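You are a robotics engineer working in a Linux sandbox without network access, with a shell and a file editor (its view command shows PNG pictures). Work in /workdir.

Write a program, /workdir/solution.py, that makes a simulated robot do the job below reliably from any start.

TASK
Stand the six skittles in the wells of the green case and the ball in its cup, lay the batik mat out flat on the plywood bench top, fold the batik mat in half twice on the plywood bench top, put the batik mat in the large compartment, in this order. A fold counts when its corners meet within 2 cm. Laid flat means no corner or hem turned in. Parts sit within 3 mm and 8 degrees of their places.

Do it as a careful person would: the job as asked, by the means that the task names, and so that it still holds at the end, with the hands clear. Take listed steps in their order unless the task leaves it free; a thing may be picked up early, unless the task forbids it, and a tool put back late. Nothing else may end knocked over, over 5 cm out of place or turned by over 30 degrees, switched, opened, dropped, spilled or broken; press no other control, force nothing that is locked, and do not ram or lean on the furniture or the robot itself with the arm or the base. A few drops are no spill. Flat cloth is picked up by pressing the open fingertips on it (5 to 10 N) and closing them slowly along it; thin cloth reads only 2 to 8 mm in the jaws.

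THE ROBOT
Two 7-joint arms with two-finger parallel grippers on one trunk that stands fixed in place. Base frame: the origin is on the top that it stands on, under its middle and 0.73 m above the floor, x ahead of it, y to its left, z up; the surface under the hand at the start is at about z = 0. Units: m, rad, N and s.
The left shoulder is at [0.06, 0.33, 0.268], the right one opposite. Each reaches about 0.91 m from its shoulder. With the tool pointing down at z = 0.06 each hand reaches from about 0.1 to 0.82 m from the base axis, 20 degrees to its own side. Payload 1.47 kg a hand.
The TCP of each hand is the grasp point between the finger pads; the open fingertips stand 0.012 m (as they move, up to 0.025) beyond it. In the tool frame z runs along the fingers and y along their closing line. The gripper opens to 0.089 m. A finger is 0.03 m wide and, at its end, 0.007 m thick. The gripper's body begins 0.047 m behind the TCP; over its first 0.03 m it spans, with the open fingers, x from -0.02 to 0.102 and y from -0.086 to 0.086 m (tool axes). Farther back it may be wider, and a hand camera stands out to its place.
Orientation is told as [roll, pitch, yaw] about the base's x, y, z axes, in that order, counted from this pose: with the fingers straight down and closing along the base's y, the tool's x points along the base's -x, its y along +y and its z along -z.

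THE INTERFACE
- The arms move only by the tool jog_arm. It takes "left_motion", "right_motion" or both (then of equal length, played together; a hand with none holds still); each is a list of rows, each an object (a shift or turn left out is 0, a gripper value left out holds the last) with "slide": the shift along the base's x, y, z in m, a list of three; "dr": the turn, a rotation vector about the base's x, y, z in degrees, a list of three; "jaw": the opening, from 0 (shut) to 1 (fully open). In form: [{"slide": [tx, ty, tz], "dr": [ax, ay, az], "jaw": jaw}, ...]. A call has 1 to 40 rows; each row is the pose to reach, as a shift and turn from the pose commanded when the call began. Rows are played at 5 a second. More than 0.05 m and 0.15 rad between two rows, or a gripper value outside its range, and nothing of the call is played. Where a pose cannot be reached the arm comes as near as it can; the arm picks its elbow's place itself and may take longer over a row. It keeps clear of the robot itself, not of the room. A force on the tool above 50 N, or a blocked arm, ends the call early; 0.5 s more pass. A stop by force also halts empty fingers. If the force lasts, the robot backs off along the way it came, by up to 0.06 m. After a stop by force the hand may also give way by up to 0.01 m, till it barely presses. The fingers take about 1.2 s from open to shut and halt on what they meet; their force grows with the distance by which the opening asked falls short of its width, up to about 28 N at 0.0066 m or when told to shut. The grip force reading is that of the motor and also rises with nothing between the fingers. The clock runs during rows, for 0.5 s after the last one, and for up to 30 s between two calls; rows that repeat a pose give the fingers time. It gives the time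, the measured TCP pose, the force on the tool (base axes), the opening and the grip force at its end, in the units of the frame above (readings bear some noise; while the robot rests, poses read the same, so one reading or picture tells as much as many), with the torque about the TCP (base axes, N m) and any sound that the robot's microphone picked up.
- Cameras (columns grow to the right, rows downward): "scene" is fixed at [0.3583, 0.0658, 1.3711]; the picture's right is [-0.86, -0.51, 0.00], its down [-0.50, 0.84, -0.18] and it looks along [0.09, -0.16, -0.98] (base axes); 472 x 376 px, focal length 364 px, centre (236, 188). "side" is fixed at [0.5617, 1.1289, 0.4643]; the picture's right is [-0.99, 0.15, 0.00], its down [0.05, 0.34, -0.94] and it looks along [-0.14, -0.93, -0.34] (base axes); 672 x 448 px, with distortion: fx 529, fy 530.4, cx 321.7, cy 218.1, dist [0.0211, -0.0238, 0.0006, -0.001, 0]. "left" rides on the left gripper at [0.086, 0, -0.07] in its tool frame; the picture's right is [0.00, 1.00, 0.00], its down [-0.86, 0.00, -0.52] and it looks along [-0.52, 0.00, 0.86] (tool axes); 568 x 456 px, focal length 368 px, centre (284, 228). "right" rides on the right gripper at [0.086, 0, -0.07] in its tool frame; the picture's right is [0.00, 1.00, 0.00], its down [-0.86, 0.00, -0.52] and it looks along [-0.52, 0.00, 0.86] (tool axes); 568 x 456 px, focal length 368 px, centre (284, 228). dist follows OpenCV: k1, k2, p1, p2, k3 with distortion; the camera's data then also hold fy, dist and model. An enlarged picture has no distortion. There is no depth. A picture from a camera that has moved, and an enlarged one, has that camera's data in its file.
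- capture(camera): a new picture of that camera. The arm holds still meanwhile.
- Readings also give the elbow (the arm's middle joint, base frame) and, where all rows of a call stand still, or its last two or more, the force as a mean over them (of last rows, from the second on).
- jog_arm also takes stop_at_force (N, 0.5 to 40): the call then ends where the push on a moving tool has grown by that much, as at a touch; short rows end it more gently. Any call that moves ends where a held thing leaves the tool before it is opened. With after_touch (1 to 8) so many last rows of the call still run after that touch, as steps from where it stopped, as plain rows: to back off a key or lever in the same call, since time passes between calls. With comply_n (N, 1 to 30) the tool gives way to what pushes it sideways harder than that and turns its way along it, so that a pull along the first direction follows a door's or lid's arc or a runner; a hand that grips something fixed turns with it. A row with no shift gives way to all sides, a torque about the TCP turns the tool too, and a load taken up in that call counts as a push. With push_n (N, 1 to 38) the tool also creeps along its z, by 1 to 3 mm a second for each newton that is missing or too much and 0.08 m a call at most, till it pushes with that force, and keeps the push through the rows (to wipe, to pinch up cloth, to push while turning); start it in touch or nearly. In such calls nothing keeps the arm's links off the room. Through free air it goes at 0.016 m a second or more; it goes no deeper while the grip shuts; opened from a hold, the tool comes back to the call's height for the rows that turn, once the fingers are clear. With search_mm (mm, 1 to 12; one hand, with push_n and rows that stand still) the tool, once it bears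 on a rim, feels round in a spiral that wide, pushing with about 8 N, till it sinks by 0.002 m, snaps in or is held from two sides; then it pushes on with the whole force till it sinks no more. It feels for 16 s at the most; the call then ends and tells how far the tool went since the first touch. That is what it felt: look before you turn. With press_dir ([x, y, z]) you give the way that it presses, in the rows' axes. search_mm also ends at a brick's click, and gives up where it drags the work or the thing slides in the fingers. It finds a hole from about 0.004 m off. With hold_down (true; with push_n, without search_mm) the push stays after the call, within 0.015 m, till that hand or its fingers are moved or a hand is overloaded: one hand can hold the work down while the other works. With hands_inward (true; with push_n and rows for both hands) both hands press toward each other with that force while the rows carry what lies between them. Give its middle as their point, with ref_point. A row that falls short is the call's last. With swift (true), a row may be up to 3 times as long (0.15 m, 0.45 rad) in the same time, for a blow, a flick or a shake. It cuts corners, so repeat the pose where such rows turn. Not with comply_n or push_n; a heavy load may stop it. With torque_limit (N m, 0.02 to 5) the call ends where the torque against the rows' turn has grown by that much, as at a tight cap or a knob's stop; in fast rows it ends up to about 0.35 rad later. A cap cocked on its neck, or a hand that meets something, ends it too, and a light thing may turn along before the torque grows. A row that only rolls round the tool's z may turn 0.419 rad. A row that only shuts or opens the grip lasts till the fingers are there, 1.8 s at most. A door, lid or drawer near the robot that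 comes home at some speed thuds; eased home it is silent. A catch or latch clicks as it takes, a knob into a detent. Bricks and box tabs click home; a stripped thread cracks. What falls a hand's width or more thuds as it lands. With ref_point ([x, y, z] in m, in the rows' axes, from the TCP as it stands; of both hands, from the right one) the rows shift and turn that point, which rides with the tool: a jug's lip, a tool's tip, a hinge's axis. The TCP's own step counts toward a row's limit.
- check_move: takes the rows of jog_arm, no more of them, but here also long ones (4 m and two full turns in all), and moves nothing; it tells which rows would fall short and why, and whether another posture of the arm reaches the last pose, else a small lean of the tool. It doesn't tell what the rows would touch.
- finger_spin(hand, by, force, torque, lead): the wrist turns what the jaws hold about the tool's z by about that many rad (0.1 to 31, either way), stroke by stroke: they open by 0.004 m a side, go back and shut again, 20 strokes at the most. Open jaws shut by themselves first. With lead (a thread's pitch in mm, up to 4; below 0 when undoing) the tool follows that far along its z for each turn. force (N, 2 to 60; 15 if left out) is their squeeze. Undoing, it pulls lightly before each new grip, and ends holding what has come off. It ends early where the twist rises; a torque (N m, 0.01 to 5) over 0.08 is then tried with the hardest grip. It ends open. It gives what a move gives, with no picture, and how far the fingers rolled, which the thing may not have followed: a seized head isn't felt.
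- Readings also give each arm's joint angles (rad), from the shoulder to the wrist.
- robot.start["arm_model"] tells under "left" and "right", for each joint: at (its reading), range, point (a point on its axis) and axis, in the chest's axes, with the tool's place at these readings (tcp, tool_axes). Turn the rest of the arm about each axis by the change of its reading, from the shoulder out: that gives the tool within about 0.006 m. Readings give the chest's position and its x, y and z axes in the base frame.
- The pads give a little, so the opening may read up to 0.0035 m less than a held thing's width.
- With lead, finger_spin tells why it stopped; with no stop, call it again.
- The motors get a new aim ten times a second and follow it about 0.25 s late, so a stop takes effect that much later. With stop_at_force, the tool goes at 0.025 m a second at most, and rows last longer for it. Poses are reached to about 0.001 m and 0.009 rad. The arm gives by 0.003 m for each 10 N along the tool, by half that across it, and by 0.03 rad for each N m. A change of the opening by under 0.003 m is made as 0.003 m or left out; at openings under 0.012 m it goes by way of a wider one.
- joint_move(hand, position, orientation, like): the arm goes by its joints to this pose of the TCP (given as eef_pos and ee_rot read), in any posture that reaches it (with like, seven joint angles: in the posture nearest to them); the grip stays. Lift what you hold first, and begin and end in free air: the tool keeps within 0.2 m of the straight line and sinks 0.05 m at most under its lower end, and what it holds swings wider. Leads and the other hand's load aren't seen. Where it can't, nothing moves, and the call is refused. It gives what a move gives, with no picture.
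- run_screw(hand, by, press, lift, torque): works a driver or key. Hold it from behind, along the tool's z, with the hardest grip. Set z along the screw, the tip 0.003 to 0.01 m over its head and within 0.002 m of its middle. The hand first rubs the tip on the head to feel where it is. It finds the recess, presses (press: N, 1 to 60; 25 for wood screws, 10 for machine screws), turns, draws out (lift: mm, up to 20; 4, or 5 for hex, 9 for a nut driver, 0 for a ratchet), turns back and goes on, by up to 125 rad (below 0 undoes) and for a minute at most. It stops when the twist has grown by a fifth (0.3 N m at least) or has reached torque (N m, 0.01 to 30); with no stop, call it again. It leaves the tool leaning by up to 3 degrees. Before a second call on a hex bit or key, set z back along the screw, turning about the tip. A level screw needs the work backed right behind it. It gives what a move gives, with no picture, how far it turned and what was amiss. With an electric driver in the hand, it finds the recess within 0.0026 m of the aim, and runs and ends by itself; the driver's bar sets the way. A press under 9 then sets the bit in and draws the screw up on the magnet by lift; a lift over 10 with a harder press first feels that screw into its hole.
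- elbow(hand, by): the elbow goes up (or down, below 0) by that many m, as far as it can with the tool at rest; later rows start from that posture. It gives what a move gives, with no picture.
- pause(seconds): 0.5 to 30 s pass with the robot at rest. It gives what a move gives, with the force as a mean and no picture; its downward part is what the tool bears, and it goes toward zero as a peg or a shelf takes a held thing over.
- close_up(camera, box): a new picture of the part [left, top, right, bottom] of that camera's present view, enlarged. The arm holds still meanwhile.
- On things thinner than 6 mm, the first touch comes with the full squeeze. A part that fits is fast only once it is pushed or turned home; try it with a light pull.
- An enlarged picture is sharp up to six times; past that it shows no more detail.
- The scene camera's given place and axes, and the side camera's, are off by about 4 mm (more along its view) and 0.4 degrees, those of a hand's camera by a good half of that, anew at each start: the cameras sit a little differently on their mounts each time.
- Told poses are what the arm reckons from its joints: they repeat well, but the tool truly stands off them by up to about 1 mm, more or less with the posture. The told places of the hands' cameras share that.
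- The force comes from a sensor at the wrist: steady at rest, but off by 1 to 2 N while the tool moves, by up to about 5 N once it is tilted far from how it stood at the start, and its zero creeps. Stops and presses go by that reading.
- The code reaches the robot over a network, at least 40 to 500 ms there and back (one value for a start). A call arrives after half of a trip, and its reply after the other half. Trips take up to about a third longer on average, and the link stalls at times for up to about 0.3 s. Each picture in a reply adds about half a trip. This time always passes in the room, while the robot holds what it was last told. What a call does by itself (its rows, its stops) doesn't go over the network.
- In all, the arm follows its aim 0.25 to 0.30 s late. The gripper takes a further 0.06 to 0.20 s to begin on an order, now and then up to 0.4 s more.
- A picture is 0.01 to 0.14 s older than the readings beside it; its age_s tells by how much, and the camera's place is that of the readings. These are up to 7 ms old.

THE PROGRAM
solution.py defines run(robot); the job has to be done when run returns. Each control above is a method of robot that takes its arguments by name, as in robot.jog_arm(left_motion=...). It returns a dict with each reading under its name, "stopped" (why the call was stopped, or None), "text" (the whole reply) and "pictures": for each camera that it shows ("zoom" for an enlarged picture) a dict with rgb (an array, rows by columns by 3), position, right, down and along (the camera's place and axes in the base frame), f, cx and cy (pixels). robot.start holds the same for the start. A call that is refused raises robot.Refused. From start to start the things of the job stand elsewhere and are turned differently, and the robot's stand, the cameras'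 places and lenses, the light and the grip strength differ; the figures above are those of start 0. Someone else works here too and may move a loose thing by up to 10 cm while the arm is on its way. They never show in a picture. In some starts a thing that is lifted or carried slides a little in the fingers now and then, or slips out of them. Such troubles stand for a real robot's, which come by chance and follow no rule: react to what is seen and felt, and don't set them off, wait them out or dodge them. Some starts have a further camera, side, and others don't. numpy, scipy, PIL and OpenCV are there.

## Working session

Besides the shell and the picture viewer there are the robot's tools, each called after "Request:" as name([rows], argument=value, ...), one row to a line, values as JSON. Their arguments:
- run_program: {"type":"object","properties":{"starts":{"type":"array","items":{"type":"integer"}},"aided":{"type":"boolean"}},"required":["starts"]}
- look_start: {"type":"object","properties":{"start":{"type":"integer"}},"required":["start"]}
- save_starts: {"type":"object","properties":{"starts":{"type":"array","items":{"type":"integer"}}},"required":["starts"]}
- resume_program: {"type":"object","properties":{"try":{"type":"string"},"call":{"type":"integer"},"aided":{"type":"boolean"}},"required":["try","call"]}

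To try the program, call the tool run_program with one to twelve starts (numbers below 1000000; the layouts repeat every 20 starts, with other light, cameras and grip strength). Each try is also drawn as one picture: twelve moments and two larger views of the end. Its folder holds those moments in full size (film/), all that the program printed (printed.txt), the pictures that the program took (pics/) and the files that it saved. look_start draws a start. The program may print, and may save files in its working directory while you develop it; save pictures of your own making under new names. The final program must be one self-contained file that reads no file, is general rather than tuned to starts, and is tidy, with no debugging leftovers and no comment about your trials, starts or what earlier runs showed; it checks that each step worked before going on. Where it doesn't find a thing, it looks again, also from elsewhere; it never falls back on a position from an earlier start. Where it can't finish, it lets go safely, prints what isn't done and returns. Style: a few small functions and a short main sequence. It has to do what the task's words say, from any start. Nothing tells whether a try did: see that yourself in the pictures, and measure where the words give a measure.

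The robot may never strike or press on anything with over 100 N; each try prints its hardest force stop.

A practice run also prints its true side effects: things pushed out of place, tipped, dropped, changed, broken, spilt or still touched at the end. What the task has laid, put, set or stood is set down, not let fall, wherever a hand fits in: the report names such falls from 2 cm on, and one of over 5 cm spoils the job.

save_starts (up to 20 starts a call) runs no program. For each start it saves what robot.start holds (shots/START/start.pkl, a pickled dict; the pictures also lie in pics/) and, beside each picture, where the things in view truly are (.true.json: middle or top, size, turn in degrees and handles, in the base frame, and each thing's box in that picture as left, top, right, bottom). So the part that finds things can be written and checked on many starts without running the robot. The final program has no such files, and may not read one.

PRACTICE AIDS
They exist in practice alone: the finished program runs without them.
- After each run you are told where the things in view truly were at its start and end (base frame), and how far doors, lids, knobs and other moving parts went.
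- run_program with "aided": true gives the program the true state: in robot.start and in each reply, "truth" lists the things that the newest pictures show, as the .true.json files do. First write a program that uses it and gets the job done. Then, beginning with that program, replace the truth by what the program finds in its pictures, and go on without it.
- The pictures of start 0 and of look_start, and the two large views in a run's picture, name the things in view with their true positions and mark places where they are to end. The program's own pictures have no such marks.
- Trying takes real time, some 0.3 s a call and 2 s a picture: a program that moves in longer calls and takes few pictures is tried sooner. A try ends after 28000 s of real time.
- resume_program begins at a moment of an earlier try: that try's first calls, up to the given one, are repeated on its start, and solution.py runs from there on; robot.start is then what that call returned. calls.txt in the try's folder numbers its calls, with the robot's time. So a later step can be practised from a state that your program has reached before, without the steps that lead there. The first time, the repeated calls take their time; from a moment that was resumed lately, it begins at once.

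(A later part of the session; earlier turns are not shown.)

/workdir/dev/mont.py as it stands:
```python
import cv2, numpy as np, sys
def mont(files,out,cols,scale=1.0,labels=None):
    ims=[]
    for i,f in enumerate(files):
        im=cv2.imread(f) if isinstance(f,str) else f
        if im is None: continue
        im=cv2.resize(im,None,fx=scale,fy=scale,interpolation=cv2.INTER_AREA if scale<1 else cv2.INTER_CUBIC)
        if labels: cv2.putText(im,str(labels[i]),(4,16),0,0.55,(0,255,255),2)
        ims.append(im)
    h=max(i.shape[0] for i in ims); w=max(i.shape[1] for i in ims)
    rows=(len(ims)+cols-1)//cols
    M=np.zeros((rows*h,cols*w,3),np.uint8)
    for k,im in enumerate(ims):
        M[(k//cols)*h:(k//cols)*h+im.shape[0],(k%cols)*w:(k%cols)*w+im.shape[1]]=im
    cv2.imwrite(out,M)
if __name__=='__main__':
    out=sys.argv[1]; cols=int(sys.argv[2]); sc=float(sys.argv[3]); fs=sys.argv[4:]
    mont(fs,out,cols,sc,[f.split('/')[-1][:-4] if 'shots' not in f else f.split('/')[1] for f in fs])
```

View /workdir/dev/m1.png

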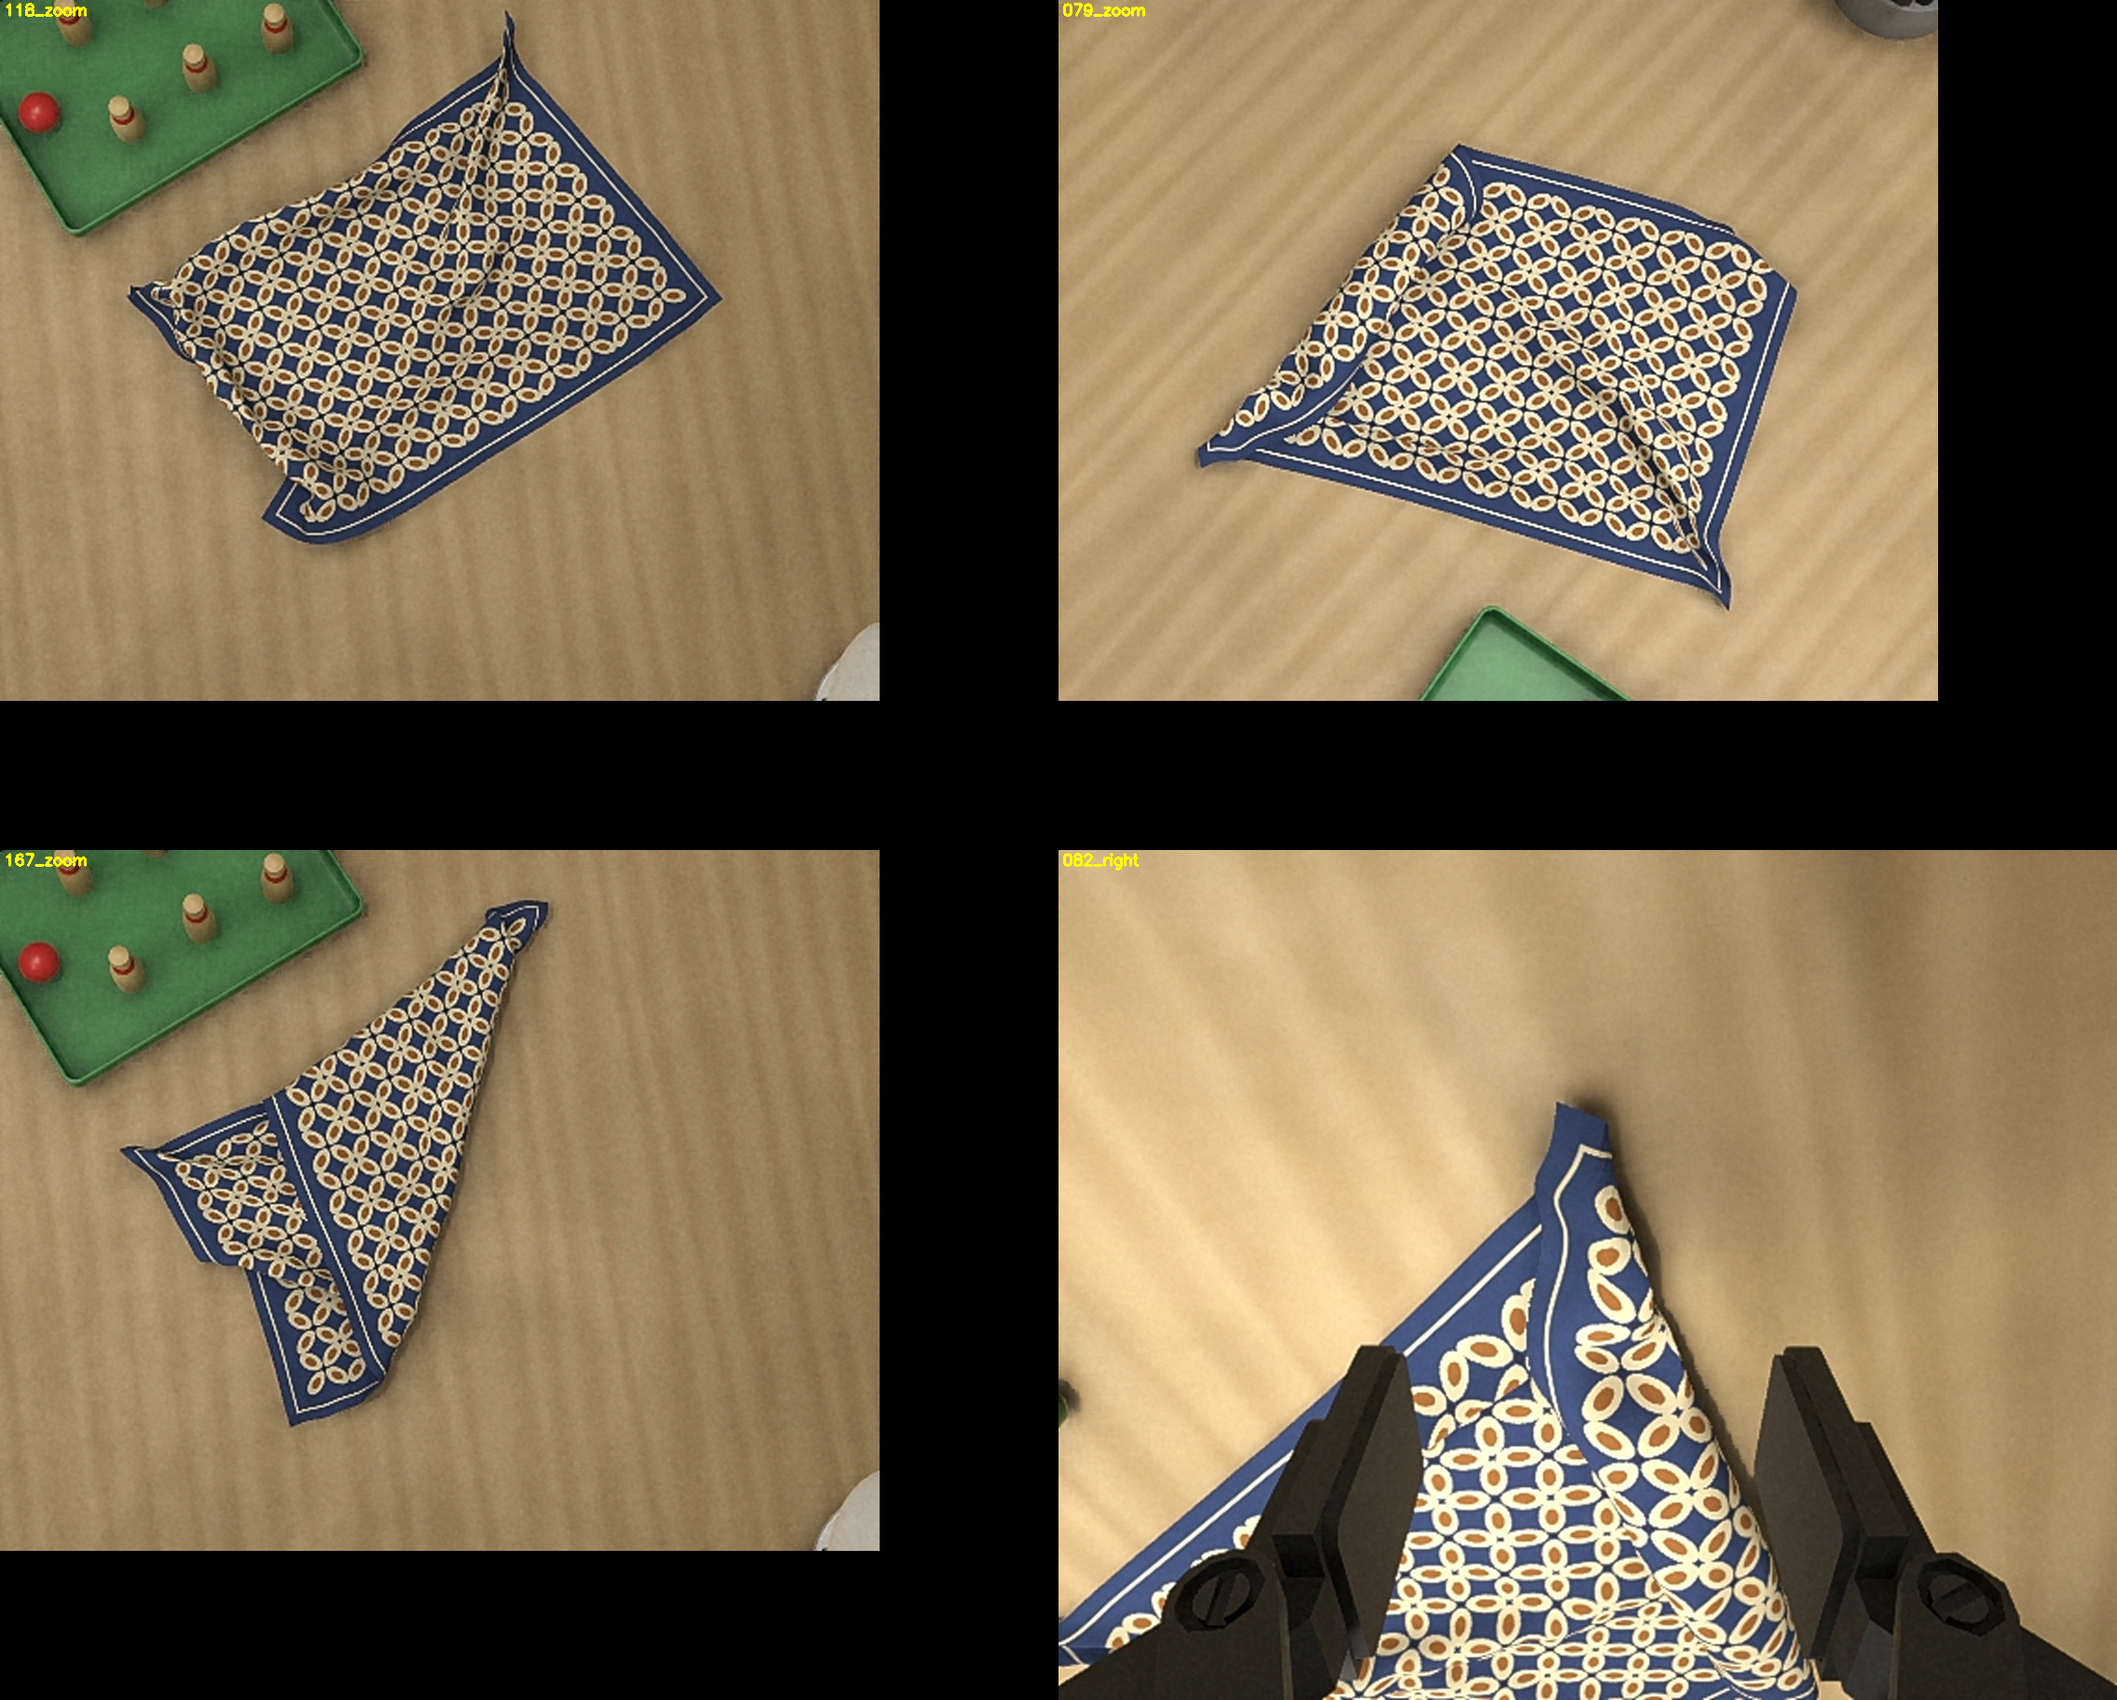

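```bash
cd /workdir && ls dev dev/parts runs && cat dev/parts/z_dev.py && cat dev/main_x1.py && cat dev/mk.sh dev/last.sh dev/lg.sh
```

```text
dev:
base0.py
devlib.py
dry.py
dry1.py
kin0.py
last.sh
lg.sh
lib1.py
m1.png
m2.png
main_flat.py
main_unfold.py
main_x1.py
mk.sh
mont.py
parts
rect.py
t1.py
t2.py
t3.py
t4.py
t5.py

dev/parts:
a_head.py
b_arm.py
c_view.py
d_bench.py
f_matview.py
g_cloth.py
z_dev.py

runs:
002_start0
003_start0
004_start0
005_start0
006_start0
007_start1
007_start2
007_start3
008_start1
008_start2
008_start3
009_start0
009_start1
009_start10
009_start11
009_start2
009_start3
009_start4
009_start5
009_start6
009_start7
009_start8
009_start9
010_start11

# ================================================================ DEV
import pickle, os
np.set_printoptions(precision=3, suppress=True, linewidth=170)
DEV = {"n": 0, "truth": None, "rig": None}
def log(*a): print("  ", *a)
_order = Rig.order
def _dev_order(self, name, **k):
    DEV["n"] += 1
    r = _order(self, name, **k)
    if r.get("truth"): DEV["truth"] = r["truth"]
    if "left_eef_pos" in r:
        hs = [h for h in HANDS if h + "_motion" in k or k.get("hand") == h]
        extra = [l for l in r["text"].split("\n") if not l.startswith(("left_", "right_", "chest", "clock", "left joints", "right joints", "truth", "hardest", "stops so"))]
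        print(f"#{DEV['n']} t{r['clock']} {name[:5]}", *[f"{h[0].upper()} {np.round(r[h+'_eef_pos'],3)} r{np.degrees(r[h+'_ee_rot']).round().astype(int)} F{r[h+'_ft_force']} o{r[h+'_opening']*1000:.1f} c{self.arms[h].clearance(self.joints(h)):.2f}" for h in hs], *extra)
    elif r.get("pictures"): print(f"#{DEV['n']} pic {k}")
    return r
Rig.order = _dev_order
def dev_rig(robot, start=None):
    if "arm_model" not in robot.start:
        base = pickle.load(open(f"/workdir/shots/{start or int(os.getcwd().split('start')[-1]) % 20}/start.pkl", "rb"))
        robot.start.setdefault("arm_model", base["arm_model"]); robot.start.setdefault("chest position", base["chest position"])
        robot.start.setdefault("pictures", {}).setdefault("scene", robot.capture(camera="scene")["pictures"]["scene"])
        if "left_eef_pos" not in robot.start: robot.start.update({k: v for k, v in robot.pause(seconds=0.5).items() if k != "pictures"})
    DEV["truth"] = robot.start.get("truth"); DEV["start"] = int(os.getcwd().split("start")[-1]) if "start" in os.getcwd() else 0
    return Rig(robot)
def true_mat(tag=""):
    for t in DEV["truth"] or []:
        if "mat" in t["name"]:
            print("   MAT", tag, t["own_corners"], "open", t["lies_open"], "top", t["top_z"], {k: v for k, v in t.items() if k not in ("name", "own_corners", "lies_open", "top_z", "corners", "centre", "box")}); return np.array(t["own_corners"])
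def show(view, tag=""):
    log(tag, "area %.4f" % getattr(view, "area", 0), "whole", getattr(view, "whole", None), [(c.tip.round(3).tolist(), round(np.degrees(bearing(c.inward))), round(c.score, 2), bool(c.alone)) for c in view.corners]); true_mat()
def zoom(rig, cam, p, r):
    c = rig.scene if cam == "scene" else DEV.setdefault("side", None) or rig.picture("side")
    if cam == "side": DEV["side"] = c
    (u, v), w = project(c, np.array(p, float)), c["f"] * r / ((np.array(p) - c["position"]) @ c["along"])
    H, W = c["rgb"].shape[:2]
    return rig.order("close_up", camera=cam, box=[int(max(0, u - w * W / H)), int(max(0, v - w)), int(min(W, u + w * W / H)), int(min(H, v + w))])["pictures"]["zoom"]
def main(robot):
    import traceback, sys
    with open("log.txt", "w", buffering=1) as f:
        out, sys.stdout = sys.stdout, f
        try: note = work(robot)
        except Exception as e: traceback.print_exc(file=f); note = repr(e)
        sys.stdout = out
    print(note)
run = main
def hand_zoom(rig, h):
    return rig.order("close_up", camera=h, box=[134, 180, 434, 421])
def work(robot):
    rig = dev_rig(robot); h = "right"
    tip = np.array([0.394, -0.276]); along = unit(np.array([0.283, 0.06]) - tip)
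    rig.travel({h: (at(tip + 0.12 * along, 0.2), tool(bearing(along) + np.pi))}, width=0.04)
    v = MatView(rig.picture(h), tip + 0.1 * along, 0.2); show(v)
    pts = v.outline[(abs((v.outline - tip) @ left_of(along)) < 0.015) & ((v.outline - tip) @ along > 0.02) & ((v.outline - tip) @ along < 0.18)]
    along = np.linalg.svd(pts - pts.mean(0))[2][0]; along *= np.sign(along[1]); inward = -left_of(along); tip = pts.mean(0) + along * ((tip - pts.mean(0)) @ along)
    log(tip, along)
    for s, d, w in ((0.015, 0.022, 0.03), (0.12, 0.016, 0.024), (0.22, 0.03, 0.038)):
        place = tip + s * along + (d - w / 2) * inward; axes = tool(bearing(along) + np.pi)
        rig.go({h: (at(place, 0.06), axes)}, {h: (at(place, 0.026), axes)}, width=w, step=0.03)
        rig.jaws([h], [w] * 3, push_n=7)
        for k in range(4):
            rig.jaws([h], [*np.linspace(min(w, rig.opening(h)), 0, 6)[1:], 0, 0], push_n=7)
            if not rig.now["stopped"]: break
        hand_zoom(rig, h)
        rig.move({h: (at(place + 0.025 * inward, 0.075), axes)})
        hand_zoom(rig, h); zoom(rig, "side", at(place, 0.04), 0.07)
        rig.move({h: (at(place, 0.03), axes)}); rig.jaws([h], [w]); rig.move({h: (at(place, 0.09), axes)})
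        rig.picture(h); true_mat()
#!/bin/bash
# mk.sh main.py : solution = parts + dev hooks + given main
cd /workdir; cat dev/parts/[a-y]_*.py dev/parts/z_dev.py "$1" > solution.py; python3 -c "import ast;ast.parse(open('solution.py').read())"; date
#!/bin/bash
# last.sh [cols] [scale] : print the newest run and tile its pictures
cd /workdir; R=$(ls -d runs/* | tail -1); echo $R; sed -e 's/ {}//; s/0\.\([0-9]\)/.\1/g; s/, /,/g; s/; the commanded.*//' $R/log.txt | cut -c1-${W:-220}
python3 dev/mont.py dev/m1.png ${1:-3} ${2:-1} $(ls $R/pics/*.png | grep -v /000_ | tail -${N:-12}); date
#!/bin/bash
# lg.sh run : condensed log
grep -v "^   site" $1/log.txt | grep -E "^   [ a-zM][a-zA]|stopped|leant|Trouble|flat" | sed -e 's/ {}//; s/\[\[/[/; s/\]\]/]/; s/0\.\([0-9]\)/.\1/g; s/, /,/g; s/np.float64//g' | cut -c1-${W:-230}
```

```bash
cd /workdir && cat dev/parts/a_head.py dev/parts/b_arm.py
```

```text
import cv2
import numpy as np
from scipy import ndimage, optimize
from scipy.spatial.transform import Rotation

HANDS = ("left", "right")
UP = np.array([0.0, 0.0, 1.0])
FINGERS_DOWN = np.diag([-1.0, 1.0, -1.0])
FULL_OPENING = 0.0888
WALL_Y = -0.465                       # the right arm stays on this side of the wall
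POLE = np.array([-0.1, 0.0])          # the pole between the arms, at the height of the elbows
SAFE_Z = 0.19                         # a TCP at this height passes over everything on the bench
PARKING = {"left": (0.38, 0.48, 0.48), "right": (0.5, -0.35, 0.64)}


class Trouble(Exception):
    """A step did not work out."""


# ---------------------------------------------------------------- geometry

def unit(v):
    return np.asarray(v, float) / max(np.linalg.norm(v), 1e-12)


def heading(angle):
    return np.array([np.cos(angle), np.sin(angle)])


def bearing(v):
    return np.arctan2(v[1], v[0])


def left_of(v):
    return np.array([-v[1], v[0]])


def wrap(angle):
    return (angle + np.pi) % (2 * np.pi) - np.pi


def at(xy, z):
    return np.array([xy[0], xy[1], z])


def gap(a, b):
    return float(np.linalg.norm(np.asarray(a) - b))


def turn(vector):
    return cv2.Rodrigues(np.asarray(vector, float))[0]


def turn_between(a, b):
    return Rotation.from_matrix(b @ a.T).as_rotvec()


def tool(camera_side, lean=0.0, toward=0.0):
    """Tool axes: the camera on the given bearing, the fingers leaning toward a bearing."""
    return turn(at(-lean * left_of(heading(toward)), 0)) @ turn(UP * (camera_side + np.pi)) @ FINGERS_DOWN


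def between(a, b, step, twist=0.13):
    """How many rows it takes from pose a to pose b."""
    return max(1, int(np.ceil(max(gap(a[0], b[0]) / step, np.linalg.norm(turn_between(a[1], b[1])) / twist))))


def line(a, b, rows):
    spin = turn_between(a[1], b[1])
    return [(a[0] + (b[0] - a[0]) * t, turn(spin * t) @ a[1]) for t in np.arange(1, rows + 1) / rows]



# ---------------------------------------------------------------- the arms

class Arm:
    """Kinematics of one arm, to foresee its posture along a move."""

    def __init__(self, start, hand):
        model, chest = start["arm_model"][hand], np.array(start["chest position"])
        self.zero, self.range = np.array(model["at"]), np.array(model["range"])
        self.points, self.axes = model["point"] + chest, np.array([unit(a) for a in model["axis"]])
        self.tcp, self.tool_axes = model["tcp"] + chest, np.array(model["tool_axes"]).T
        self.shoulder = self.points[0]
        self.swivels = (0.55, 0.75, 0.35, 0.95, 0.1, -0.2) if hand == "right" else (0.0, 0.3, -0.3)

    def outward(self, p):
        return bearing(p[:2] - self.shoulder[:2])

    def twist(self, p, camera_side):
        """How far the wrist is turned from the middle of its range with the camera on this bearing."""
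        return wrap(camera_side - self.outward(p) + self.swivels[0])

    def radius(self, p):
        return np.linalg.norm(np.asarray(p)[..., :2] - self.shoulder[:2], axis=-1)

    def forward(self, q):
        rot, shift, points, axes = np.eye(3), np.zeros(3), np.zeros((7, 3)), np.zeros((7, 3))
        for i in range(7):
            points[i], axes[i] = rot @ self.points[i] + shift, rot @ self.axes[i]
            step = turn(axes[i] * (q[i] - self.zero[i]))
            rot, shift = step @ rot, step @ (shift - points[i]) + points[i]
        return rot @ self.tcp + shift, rot @ self.tool_axes, points, axes

    def solve(self, q, pose, swivel=None):
        """The joint angles nearest to q for a pose, with the elbow swung left by swivel; or None."""
        q = np.array(q, float)
        for _ in range(40):
            p, rot, points, axes = self.forward(q)
            error = np.r_[pose[0] - p, turn_between(rot, pose[1])]
            jacobian = np.vstack([np.cross(axes, p - points).T, axes.T])
            if swivel is not None:
                reach, upper = unit(points[4] - points[0]), points[3] - points[0]
                side = unit(np.cross(UP, reach))
                error = np.r_[error, np.linalg.norm(np.cross(reach, upper)) * np.sin(swivel) - side @ upper]
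                jacobian = np.vstack([jacobian, np.r_[np.cross(axes[:3], points[3] - points[:3]) @ side, np.zeros(4)]])
            if np.abs(error[:6]).max() < 3e-4 and np.abs(error).max() < 3e-3:
                return q
            change = jacobian.T @ np.linalg.solve(jacobian @ jacobian.T + 1e-4 * np.eye(len(error)), error)
            q += change * min(1.0, 0.4 / np.abs(change).max())
        return None

    def clearance(self, q):
        """How far the arm's links stay from the wall, the pole and the things on the bench."""
        _, _, points, axes = self.forward(q)
        knuckle = points[4] + axes[4] * ((points[3] - points[4]) @ axes[4])
        widest = min(min(points[3, 1], knuckle[1]) - 0.07 * axes[3, 1], points[4, 1] - 0.05 * axes[5, 1]) - 0.055
        return min(widest - WALL_Y, points[3, 2] - 0.2, gap(points[3, :2], POLE) - 0.14)

    def sound(self, q, margin=0.0):
        if q is None or q[3] < 0.6 or min((q - self.range[:, 0]).min(), (self.range[:, 1] - q).min()) < 0.08:
            return False
        return self.clearance(q) > margin

    def follow(self, q, poses, margin=0.0):
        """The posture after the arm has followed these poses from q, or None if it can't."""
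        for pose in poses:
            q = self.solve(q, pose)
            if not self.sound(q, margin):
                return None
        return q

    def postures(self, pose, now):
        """Sound elbow-up postures for a pose, the preferred ones first."""
        wrist = pose[0] - 0.25 * pose[1][:, 2]
        if gap(wrist, self.shoulder) > 0.73:
            return
        seed = np.array([np.sign(self.axes[0, 2]) * self.outward(wrist), 0.1, 0, 1.8, 0, 1.25, 0])
        _, rot, _, axes = self.forward(seed)
        seed[6] = np.arctan2(np.cross(rot[:, 0], pose[1][:, 0]) @ axes[6], rot[:, 0] @ pose[1][:, 0])
        for swivel in self.swivels:
            q = self.solve(seed, pose, swivel)
            if q is not None:
                twins = [np.r_[wrap(t[:3]), t[3:6], wrap(t[6])] for t in (q, np.r_[q[0] + np.pi, -q[1], q[2] + np.pi, q[3:]])]
                yield from sorted(filter(self.sound, twins), key=lambda t: gap(t, now))

    def posture(self, pose, now, then=()):
        """A posture for a pose that is safely reached from `now` and lets the poses in `then` follow, or None."""
        least = min(self.clearance(now), 0) - 0.002
        safe = [q for q in self.postures(pose, now)
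                if all(self.clearance(now + t * (q - now)) > least for t in np.linspace(0, 1, 12))]
        return next((q for margin in (0.02, 0) for q in safe if self.follow(q, then, margin) is not None), None)


class Rig:
    """The robot: its latest readings, checked moves and pictures."""

    def __init__(self, robot):
        self.robot, self.now = robot, robot.start
        self.arms = {hand: Arm(robot.start, hand) for hand in HANDS}
        self.scene = robot.start["pictures"]["scene"]

    def pose(self, hand):
        return (np.array(self.now[hand + "_eef_pos"]),
                Rotation.from_euler("xyz", self.now[hand + "_ee_rot"]).as_matrix() @ FINGERS_DOWN)

    def place(self, hand):
        return self.pose(hand)[0]

    def joints(self, hand):
        return np.array(self.now[hand + "_joint angles"])

    def opening(self, hand):
        return self.now[hand + "_opening"]

    def order(self, name, **arguments):
        try:
            reply = getattr(self.robot, name)(**arguments)
        except self.robot.Refused as refusal:
            raise Trouble(f"{name} was refused: {refusal}")
        if "left_eef_pos" in reply:
            self.now = reply
        return reply

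    def picture(self, camera):
        return self.order("capture", camera=camera)["pictures"][camera]

    def close_up(self, place, radius):
        """An enlarged scene picture of a round patch of the bench."""
        size = np.array(self.scene["rgb"].shape[1::-1])
        rim = project(self.scene, [at(place + radius * heading(a), 0) for a in np.arange(0, 6.28, 0.5)])
        half = size / 2 * min(1.0, (np.ptp(rim, axis=0) / size).max())
        middle = np.clip((rim.min(0) + rim.max(0)) / 2, half, size - half)
        box = np.r_[middle - half, middle + half].round().astype(int).tolist()
        return self.order("close_up", camera="scene", box=box)["pictures"]["zoom"]

    def jaws(self, hands, openings, **options):
        """Take the fingers through these openings (m) with the tool at rest."""
        rows = [{"jaw": float(min(1.0, width / FULL_OPENING))} for width in openings]
        self.order("jog_arm", **{hand + "_motion": rows for hand in hands}, **options)

    def swing(self, hand, pose, then=()):
        """Go by the joints through free air, into a posture that suits the poses that come next."""
        q = self.arms[hand].posture(pose, self.joints(hand), then)
        if q is None:
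            raise Trouble(f"the {hand} hand can't reach {np.round(pose[0], 2)}")
        angles = Rotation.from_matrix(pose[1] @ FINGERS_DOWN).as_euler("xyz")
        self.order("joint_move", hand=hand, position=pose[0].tolist(), orientation=angles.tolist(), like=q.tolist())
        if gap(self.place(hand), pose[0]) > 0.01:
            raise Trouble(f"the {hand} hand was held up on its way")

    def paths(self, waypoints, step):
        """One pose a row for each hand, along straight lines through waypoints {hand: (place, axes)}."""
        here = {hand: self.pose(hand) for hand in HANDS if any(hand in w for w in waypoints)}
        paths = {hand: [] for hand in here}
        for waypoint in waypoints:
            goal = {hand: tuple(old if new is None else np.array(new, float)
                                for old, new in zip(here[hand], waypoint.get(hand, (None, None)))) for hand in here}
            rows = max(between(here[hand], goal[hand], step) for hand in here)
            for hand in here:
                paths[hand] += line(here[hand], goal[hand], rows)
            here = goal
        return paths

    def move(self, *waypoints, step=0.04, width=None, **options):
        """Move along straight lines; tells whether the hands got there unstopped."""
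        paths = self.paths(waypoints, step)
        for hand, path in paths.items():
            low = self.place(hand)[2] < 0.09
            if self.arms[hand].follow(self.joints(hand), path, -0.01 * low) is None:
                if low:
                    raise Trouble(f"the {hand} arm can't follow its path")
                self.swing(hand, self.pose(hand), path)
        for first in range(0, len(next(iter(paths.values()))), 40):
            motions, ends = {}, {}
            for hand, path in paths.items():
                place, axes = self.pose(hand)
                part = path[first:first + 40]
                ends[hand] = part[-1][0]
                motions[hand + "_motion"] = [
                    {"slide": (p - place).tolist(), "dr": np.degrees(turn_between(axes, rot)).tolist(),
                     **({} if width is None else {"jaw": min(1.0, width / FULL_OPENING)})} for p, rot in part]
            reply = self.order("jog_arm", **motions, **options)
            if reply["stopped"] or any(gap(self.place(hand), end) > 0.012 for hand, end in ends.items()):
                return False
        return True

    def go(self, *waypoints, **options):
        """A move that must not be stopped."""
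        if not self.move(*waypoints, **options):
            raise Trouble(f"a move ended early ({self.now.get('stopped') or 'it fell short'})")

    def rise(self, hands, z):
        low = {hand: (at(self.place(hand), z), None) for hand in hands if self.place(hand)[2] < z - 0.01}
        if low:
            self.go(low, step=0.045)

    def travel(self, goals, then=None, width=None):
        """Take empty hands over everything on the bench to {hand: (place, axes)}, ready for the poses in `then`."""
        self.rise(goals, SAFE_Z)
        for hand, (place, axes) in goals.items():
            over = (at(place, max(place[2], SAFE_Z)), axes)
            self.swing(hand, over, [(place, axes), *(then or {}).get(hand, [])])
        if width is not None or any(place[2] < SAFE_Z for place, _ in goals.values()):
            self.go(goals, width=width)

    def park(self, *hands):
        """Hold the hands high and to the sides, out of the scene camera's way."""
        goals = {hand: (np.array(PARKING[hand]), tool(0.0, 1.1)) for hand in hands}
        self.travel({hand: goal for hand, goal in goals.items() if gap(self.place(hand), goal[0]) > 0.02})
```

```bash
cd /workdir && cat dev/parts/c_view.py dev/parts/d_bench.py dev/parts/f_matview.py
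```

```text
# ---------------------------------------------------------------- pictures

def project(picture, points):
    d = np.asarray(points) - picture["position"]
    depth = np.maximum(d @ picture["along"], 1e-3)
    return np.stack([picture["cx"] - 0.5 + picture["f"] * (d @ picture["right"]) / depth,
                     picture["cy"] - 0.5 + picture["f"] * (d @ picture["down"]) / depth], -1)


def sight(picture, pixels):
    """The rays through pixels, not of unit length."""
    pixels = np.asarray(pixels, float) + 0.5 - (picture["cx"], picture["cy"])
    return picture["along"] + (pixels[..., :1] * picture["right"] + pixels[..., 1:] * picture["down"]) / picture["f"]


def on_level(picture, pixels, z):
    rays = sight(picture, pixels)
    return picture["position"][:2] + rays[..., :2] * (z - picture["position"][2]) / np.minimum(rays[..., 2:], -1e-3)


def sample(image, pixels):
    pixels = np.asarray(pixels)
    return ndimage.map_coordinates(image, [pixels[..., 1], pixels[..., 0]], order=1, cval=np.nan)


def disc(radius):
    return cv2.getStructuringElement(cv2.MORPH_ELLIPSE, (2 * int(radius) + 1,) * 2)


def tints(picture):
    """Blue over red and blue over green as logarithms, both zero on the plywood; and the brightness."""
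    smooth = cv2.GaussianBlur(picture["rgb"].astype(np.float32), (0, 0), 0.7)
    log = np.log(smooth + 6)
    u, v, light = log[..., 2] - log[..., 0], log[..., 2] - log[..., 1], smooth.max(-1)
    rows, columns = np.indices(u.shape)
    x, y = np.moveaxis(on_level(picture, np.stack([columns, rows], -1), 0.0), -1, 0)
    warm = (x > 0.1) & (x < 1.0) & (abs(y) < 0.35) & (u < -0.2) & (u > -1.1) & (v < -0.1) & (v > u) & (light > 45)
    if warm.sum() < 500:
        return u + 0.55, v + 0.36, light
    counts, edges = np.histogram(u[warm], 36, (-1.1, -0.2))
    wood = warm & (abs(u - edges[counts.argmax()] - 0.0125) < 0.05)
    return u - np.median(u[wood]), v - np.median(v[wood]), light


class Plan:
    """A picture redrawn as a map of a level plane: columns run along x, rows along y."""

    def __init__(self, picture, middle, half, z=0.002, cell=0.001):
        self.cell, self.origin = cell, np.asarray(middle[:2]) - half
        steps = np.arange(int(2 * half / cell)) * cell
        x, y = np.meshgrid(self.origin[0] + steps, self.origin[1] + steps)
        self.pixels = project(picture, np.stack([x, y, np.full_like(x, z)], -1)).astype(np.float32)
        self.u, self.v, self.light = (self.redraw(image) for image in tints(picture))
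        self.seen = self.light > 0

    def redraw(self, image):
        return cv2.remap(image.astype(np.float32), self.pixels, None, cv2.INTER_LINEAR)

    def places(self, cells):
        return self.origin + np.asarray(cells) * self.cell

    def read(self, image, places):
        return sample(image.astype(np.float32, copy=False), (np.asarray(places) - self.origin) / self.cell)


# ---------------------------------------------------------------- the bench

class Bench(Plan):
    """The free part of the bench top, from the scene camera."""

    def __init__(self, rig, picture):
        super().__init__(picture, (0.5, 0.0), 0.7, z=0.005, cell=0.004)
        self.arms = rig.arms
        wood = ((abs(self.u) < 0.12) & (abs(self.v) < 0.1) & (self.light > 30)).astype(np.uint8)
        wood = cv2.morphologyEx(wood, cv2.MORPH_OPEN, disc(5))
        x, y = np.moveaxis(self.places(np.indices(wood.shape)[::-1].transpose(1, 2, 0)), -1, 0)
        free = cv2.fillConvexPoly(np.zeros_like(wood), cv2.convexHull(cv2.findNonZero(wood)), 1)
        free &= (x > 0.125) & (y > WALL_Y) & (y < rig.arms["left"].shoulder[1] + 0.04)
        coloured = ((self.u > 0.25) & (self.v < 0.33 * self.u) & (self.light > 20)).astype(np.uint8)
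        for blob in cv2.findContours(cv2.morphologyEx(coloured, cv2.MORPH_OPEN, disc(2)),
                                     cv2.RETR_EXTERNAL, cv2.CHAIN_APPROX_SIMPLE)[0]:
            cv2.fillConvexPoly(free, cv2.convexHull(blob), 0)
        self.room = ndimage.distance_transform_edt(free) * self.cell

    def room_at(self, places):
        return np.nan_to_num(self.read(self.room, np.atleast_2d(places)))

    def site(self, cover, grips, angles):
        """The frame (origin, ahead) with most room for the points in cover and easy reach to those in grips."""
        x, y, angle = (g.ravel() for g in np.meshgrid(np.arange(0.2, 0.65, 0.01), np.arange(-0.35, 0.25, 0.01),
                                                      np.radians(angles)))
        origin, ahead = np.c_[x, y], heading(angle).T
        margin = np.full(len(x), 0.06)
        for a, b in cover:
            margin = np.minimum(margin, self.room_at(origin + a * ahead + b * left_of(ahead.T).T) - 0.02)
        for hand, points in grips.items():
            for a, b in points:
                place = origin + a * ahead + b * left_of(ahead.T).T
                reach = self.arms[hand].radius(place)
                margin = np.minimum.reduce([margin, reach - 0.25, 0.69 - reach, place[:, 1] - WALL_Y - 0.11])
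        best = np.argmax(margin - 0.005 * abs(angle - np.radians(np.mean(angles))))
        log("site", origin[best], np.degrees(angle[best]), "margin", margin[best])
        return Frame(origin[best], ahead[best])


class Frame:
    """A place and a direction on the bench."""

    def __init__(self, origin, ahead):
        self.origin, self.ahead, self.left = np.asarray(origin, float), unit(ahead), left_of(unit(ahead))

    def __call__(self, ahead, left):
        return self.origin + ahead * self.ahead + left * self.left

    def local(self, points):
        return (np.asarray(points) - self.origin) @ np.c_[self.ahead, self.left]


# ---------------------------------------------------------------- seeing the mat

LONG, SHORT = 0.40, 0.28              # the mat's sides


class Spot:
    """A point on the mat's outline and the direction into the cloth from it."""

    def __init__(self, tip, inward, score=0.0, alone=False):
        self.tip, self.inward, self.score, self.alone = tip, unit(inward), score, alone
        self.clean = score > 0.8 and alone


class MatView(Plan):
    """The mat in one picture: its outline and the corners that lie on the bare bench."""

    def __init__(self, picture, middle, half=0.35):
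        super().__init__(picture, middle, half)
        self.outline, self.corners = None, []
        indigo = (self.u > 0.5) & (self.v > 0.42) & (self.v > 0.5 * self.u) & (self.light > 12)
        indigo = cv2.morphologyEx(indigo.astype(np.uint8), cv2.MORPH_OPEN, disc(1))
        if indigo.sum() < 200:
            return
        self.blue = np.clip(self.u / np.percentile(self.u[indigo > 0], 70), 0, 1.1)
        green = (self.u > 0.2) & (self.v < 0.3 * self.u)
        printed = (cv2.dilate(indigo, disc(16)) > 0) & (abs(self.u) > 0.12) & ~green & (self.light > 35)
        printed = cv2.erode(cv2.morphologyEx(printed.astype(np.uint8) | indigo, cv2.MORPH_CLOSE, disc(3)), disc(3))
        cloth = (printed > 0) | (self.blue > 0.5) & (cv2.dilate(indigo, disc(2)) > 0)
        cloth = cv2.morphologyEx(cloth.astype(np.uint8), cv2.MORPH_CLOSE, disc(5))
        outlines = cv2.findContours(cloth, cv2.RETR_EXTERNAL, cv2.CHAIN_APPROX_NONE)[0]
        outlines = [o for o in outlines if cv2.contourArea(o) > 1500 and self.patterned(o)]
        if outlines:
            best = max(outlines, key=cv2.contourArea)
            self.mask = cv2.drawContours(np.zeros_like(indigo), [best], -1, 1, -1)
            self.outline = self.places(best[::-1, 0])
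            self.area = self.mask.sum() * self.cell ** 2
            self.middle = self.places(ndimage.center_of_mass(self.mask)[::-1])
            self.whole = not (self.mask & ~ndimage.binary_erosion(self.seen, iterations=4)).any()
            self.corners = self.find_corners()

    def patterned(self, outline):
        inside = cv2.drawContours(np.zeros(self.u.shape, np.uint8), [outline], -1, 1, -1) > 0
        return (self.u[inside] < 0).mean() > 0.02

    def hem(self, start, along, inward, reach=0.03):
        """How clearly (0 to 1) a hem with its cream line runs from start along a direction."""
        stations = start + np.arange(0.012, reach, 0.003)[:, None] * along
        depths = np.arange(-0.005, 0.0155, 0.001)
        profile = np.nan_to_num(self.read(self.blue, stations[:, None] + depths[:, None] * inward))
        dip = np.max([np.minimum(profile[:, k - 3], profile[:, k + 3]) - profile[:, k] for k in range(9, 18)], 0)
        return float(np.mean(np.clip(dip / 0.2, 0, 1) * (profile[:, 7:9].max(1) > 0.65)))

    def alone(self, tip, a, b):
        """Whether the bench is bare beside both hems of a corner, where the fingers come down."""
        steps, offs = np.arange(0, 0.046, 0.005)[:, None, None], np.array([0.007, 0.013, 0.019])[:, None]
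        beside = np.r_[tip + steps * a - offs * left_of(a), tip + steps * b + offs * left_of(b)]
        return np.nan_to_num(self.read(self.mask, beside)).mean() < 0.06

    def find_corners(self):
        """The mat's own corners on the outline, the best first."""
        ring, n = self.outline, len(self.outline)
        back, ahead = np.roll(ring, 16, 0) - ring, np.roll(ring, -16, 0) - ring
        inner = np.arctan2(ahead[:, 0] * back[:, 1] - ahead[:, 1] * back[:, 0], (ahead * back).sum(1)) % (2 * np.pi)
        found = []
        for i in np.flatnonzero((inner < 2.2) & (inner == ndimage.minimum_filter1d(inner, 25, mode="wrap"))):
            sides = [ring[(i + way * np.arange(4, 24)) % n] for way in (1, -1)]
            ways = [np.linalg.svd(side - side.mean(0))[2][0] for side in sides]
            a, b = (way * np.sign(way @ (side[-1] - side[0])) for way, side in zip(ways, sides))
            if not 0.6 < (bearing(b) - bearing(a)) % (2 * np.pi) < 2.1:
                continue
            tip = sides[0].mean(0) + a * np.linalg.solve(np.c_[a, -b], sides[1].mean(0) - sides[0].mean(0))[0]
            score = min(self.hem(tip, a, left_of(a)), self.hem(tip, b, -left_of(b)))
            if score > 0.3 and gap(tip, ring[i]) < 0.007 and not any(gap(tip, c.tip) < 0.01 for c in found):
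                found.append(Spot(tip, a + b, score, self.alone(tip, a, b)))
        return sorted(found, key=lambda c: -c.score - c.alone)

    def spot(self, tip):
        """The corner at a point of the outline, or else that point with the way into the cloth."""
        for corner in self.corners:
            if gap(corner.tip, tip) < 0.012:
                return corner
        cells = self.places(np.argwhere(self.mask)[:, ::-1])
        return Spot(tip, cells[np.linalg.norm(cells - tip, axis=1) < 0.04].mean(0) - tip)

    def match(self, spot):
        """A spot that was seen in another picture, as it lies in this one; None if it isn't there."""
        if self.outline is None:
            return None
        near = self.outline[np.linalg.norm(self.outline - spot.tip, axis=1) < 0.03]
        same = [c for c in self.corners if gap(c.tip, spot.tip) < 0.03 and c.inward @ spot.inward > 0.8]
        if same:
            return min(same, key=lambda c: gap(c.tip, spot.tip))
        return self.spot(near[np.argmin(near @ spot.inward)]) if len(near) else None

    def long_edges(self):
        """Pairs of clean corners with a long edge between them and the cloth to the left of it."""
        clean = [c for c in self.corners if c.clean]
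        return [(a, b) for a in clean for b in clean if abs(gap(a.tip, b.tip) - LONG + 0.015) < 0.03
                and abs(wrap(bearing(a.inward) - bearing(b.tip - a.tip) - 0.785)) < 0.45
                and abs(wrap(bearing(b.inward) - bearing(b.tip - a.tip) - 2.356)) < 0.45]


def busyness(plan):
    """Large where small dark blue and light warm patches alternate, as in the mat's print."""
    shade, blue = (image - cv2.GaussianBlur(image, (0, 0), 2.5) for image in (np.log(plan.light + 10), plan.u))
    busy = np.sqrt(np.maximum(-shade * blue, 0))
    busy[cv2.dilate(((plan.u > 0.25) & (plan.v < 0.35 * plan.u) | ~plan.seen).astype(np.uint8), disc(2)) > 0] = 0
    return ndimage.percentile_filter(cv2.blur(busy, (3, 3)), 25, 21)


def spot_mat(picture):
    """The middle of the mat in a whole scene picture, or None."""
    plan = Plan(picture, (0.5, 0.0), 0.65, z=0.01, cell=0.003)
    busy = busyness(plan)
    busy[:, :int((0.14 - plan.origin[0]) / plan.cell)] = 0
    labels = ndimage.label(busy > max(0.35 * busy.max(), 0.02))[0]
    best = labels.flat[busy.argmax()]
    return plan.places(ndimage.center_of_mass(labels == best)[::-1]) if best else None
```

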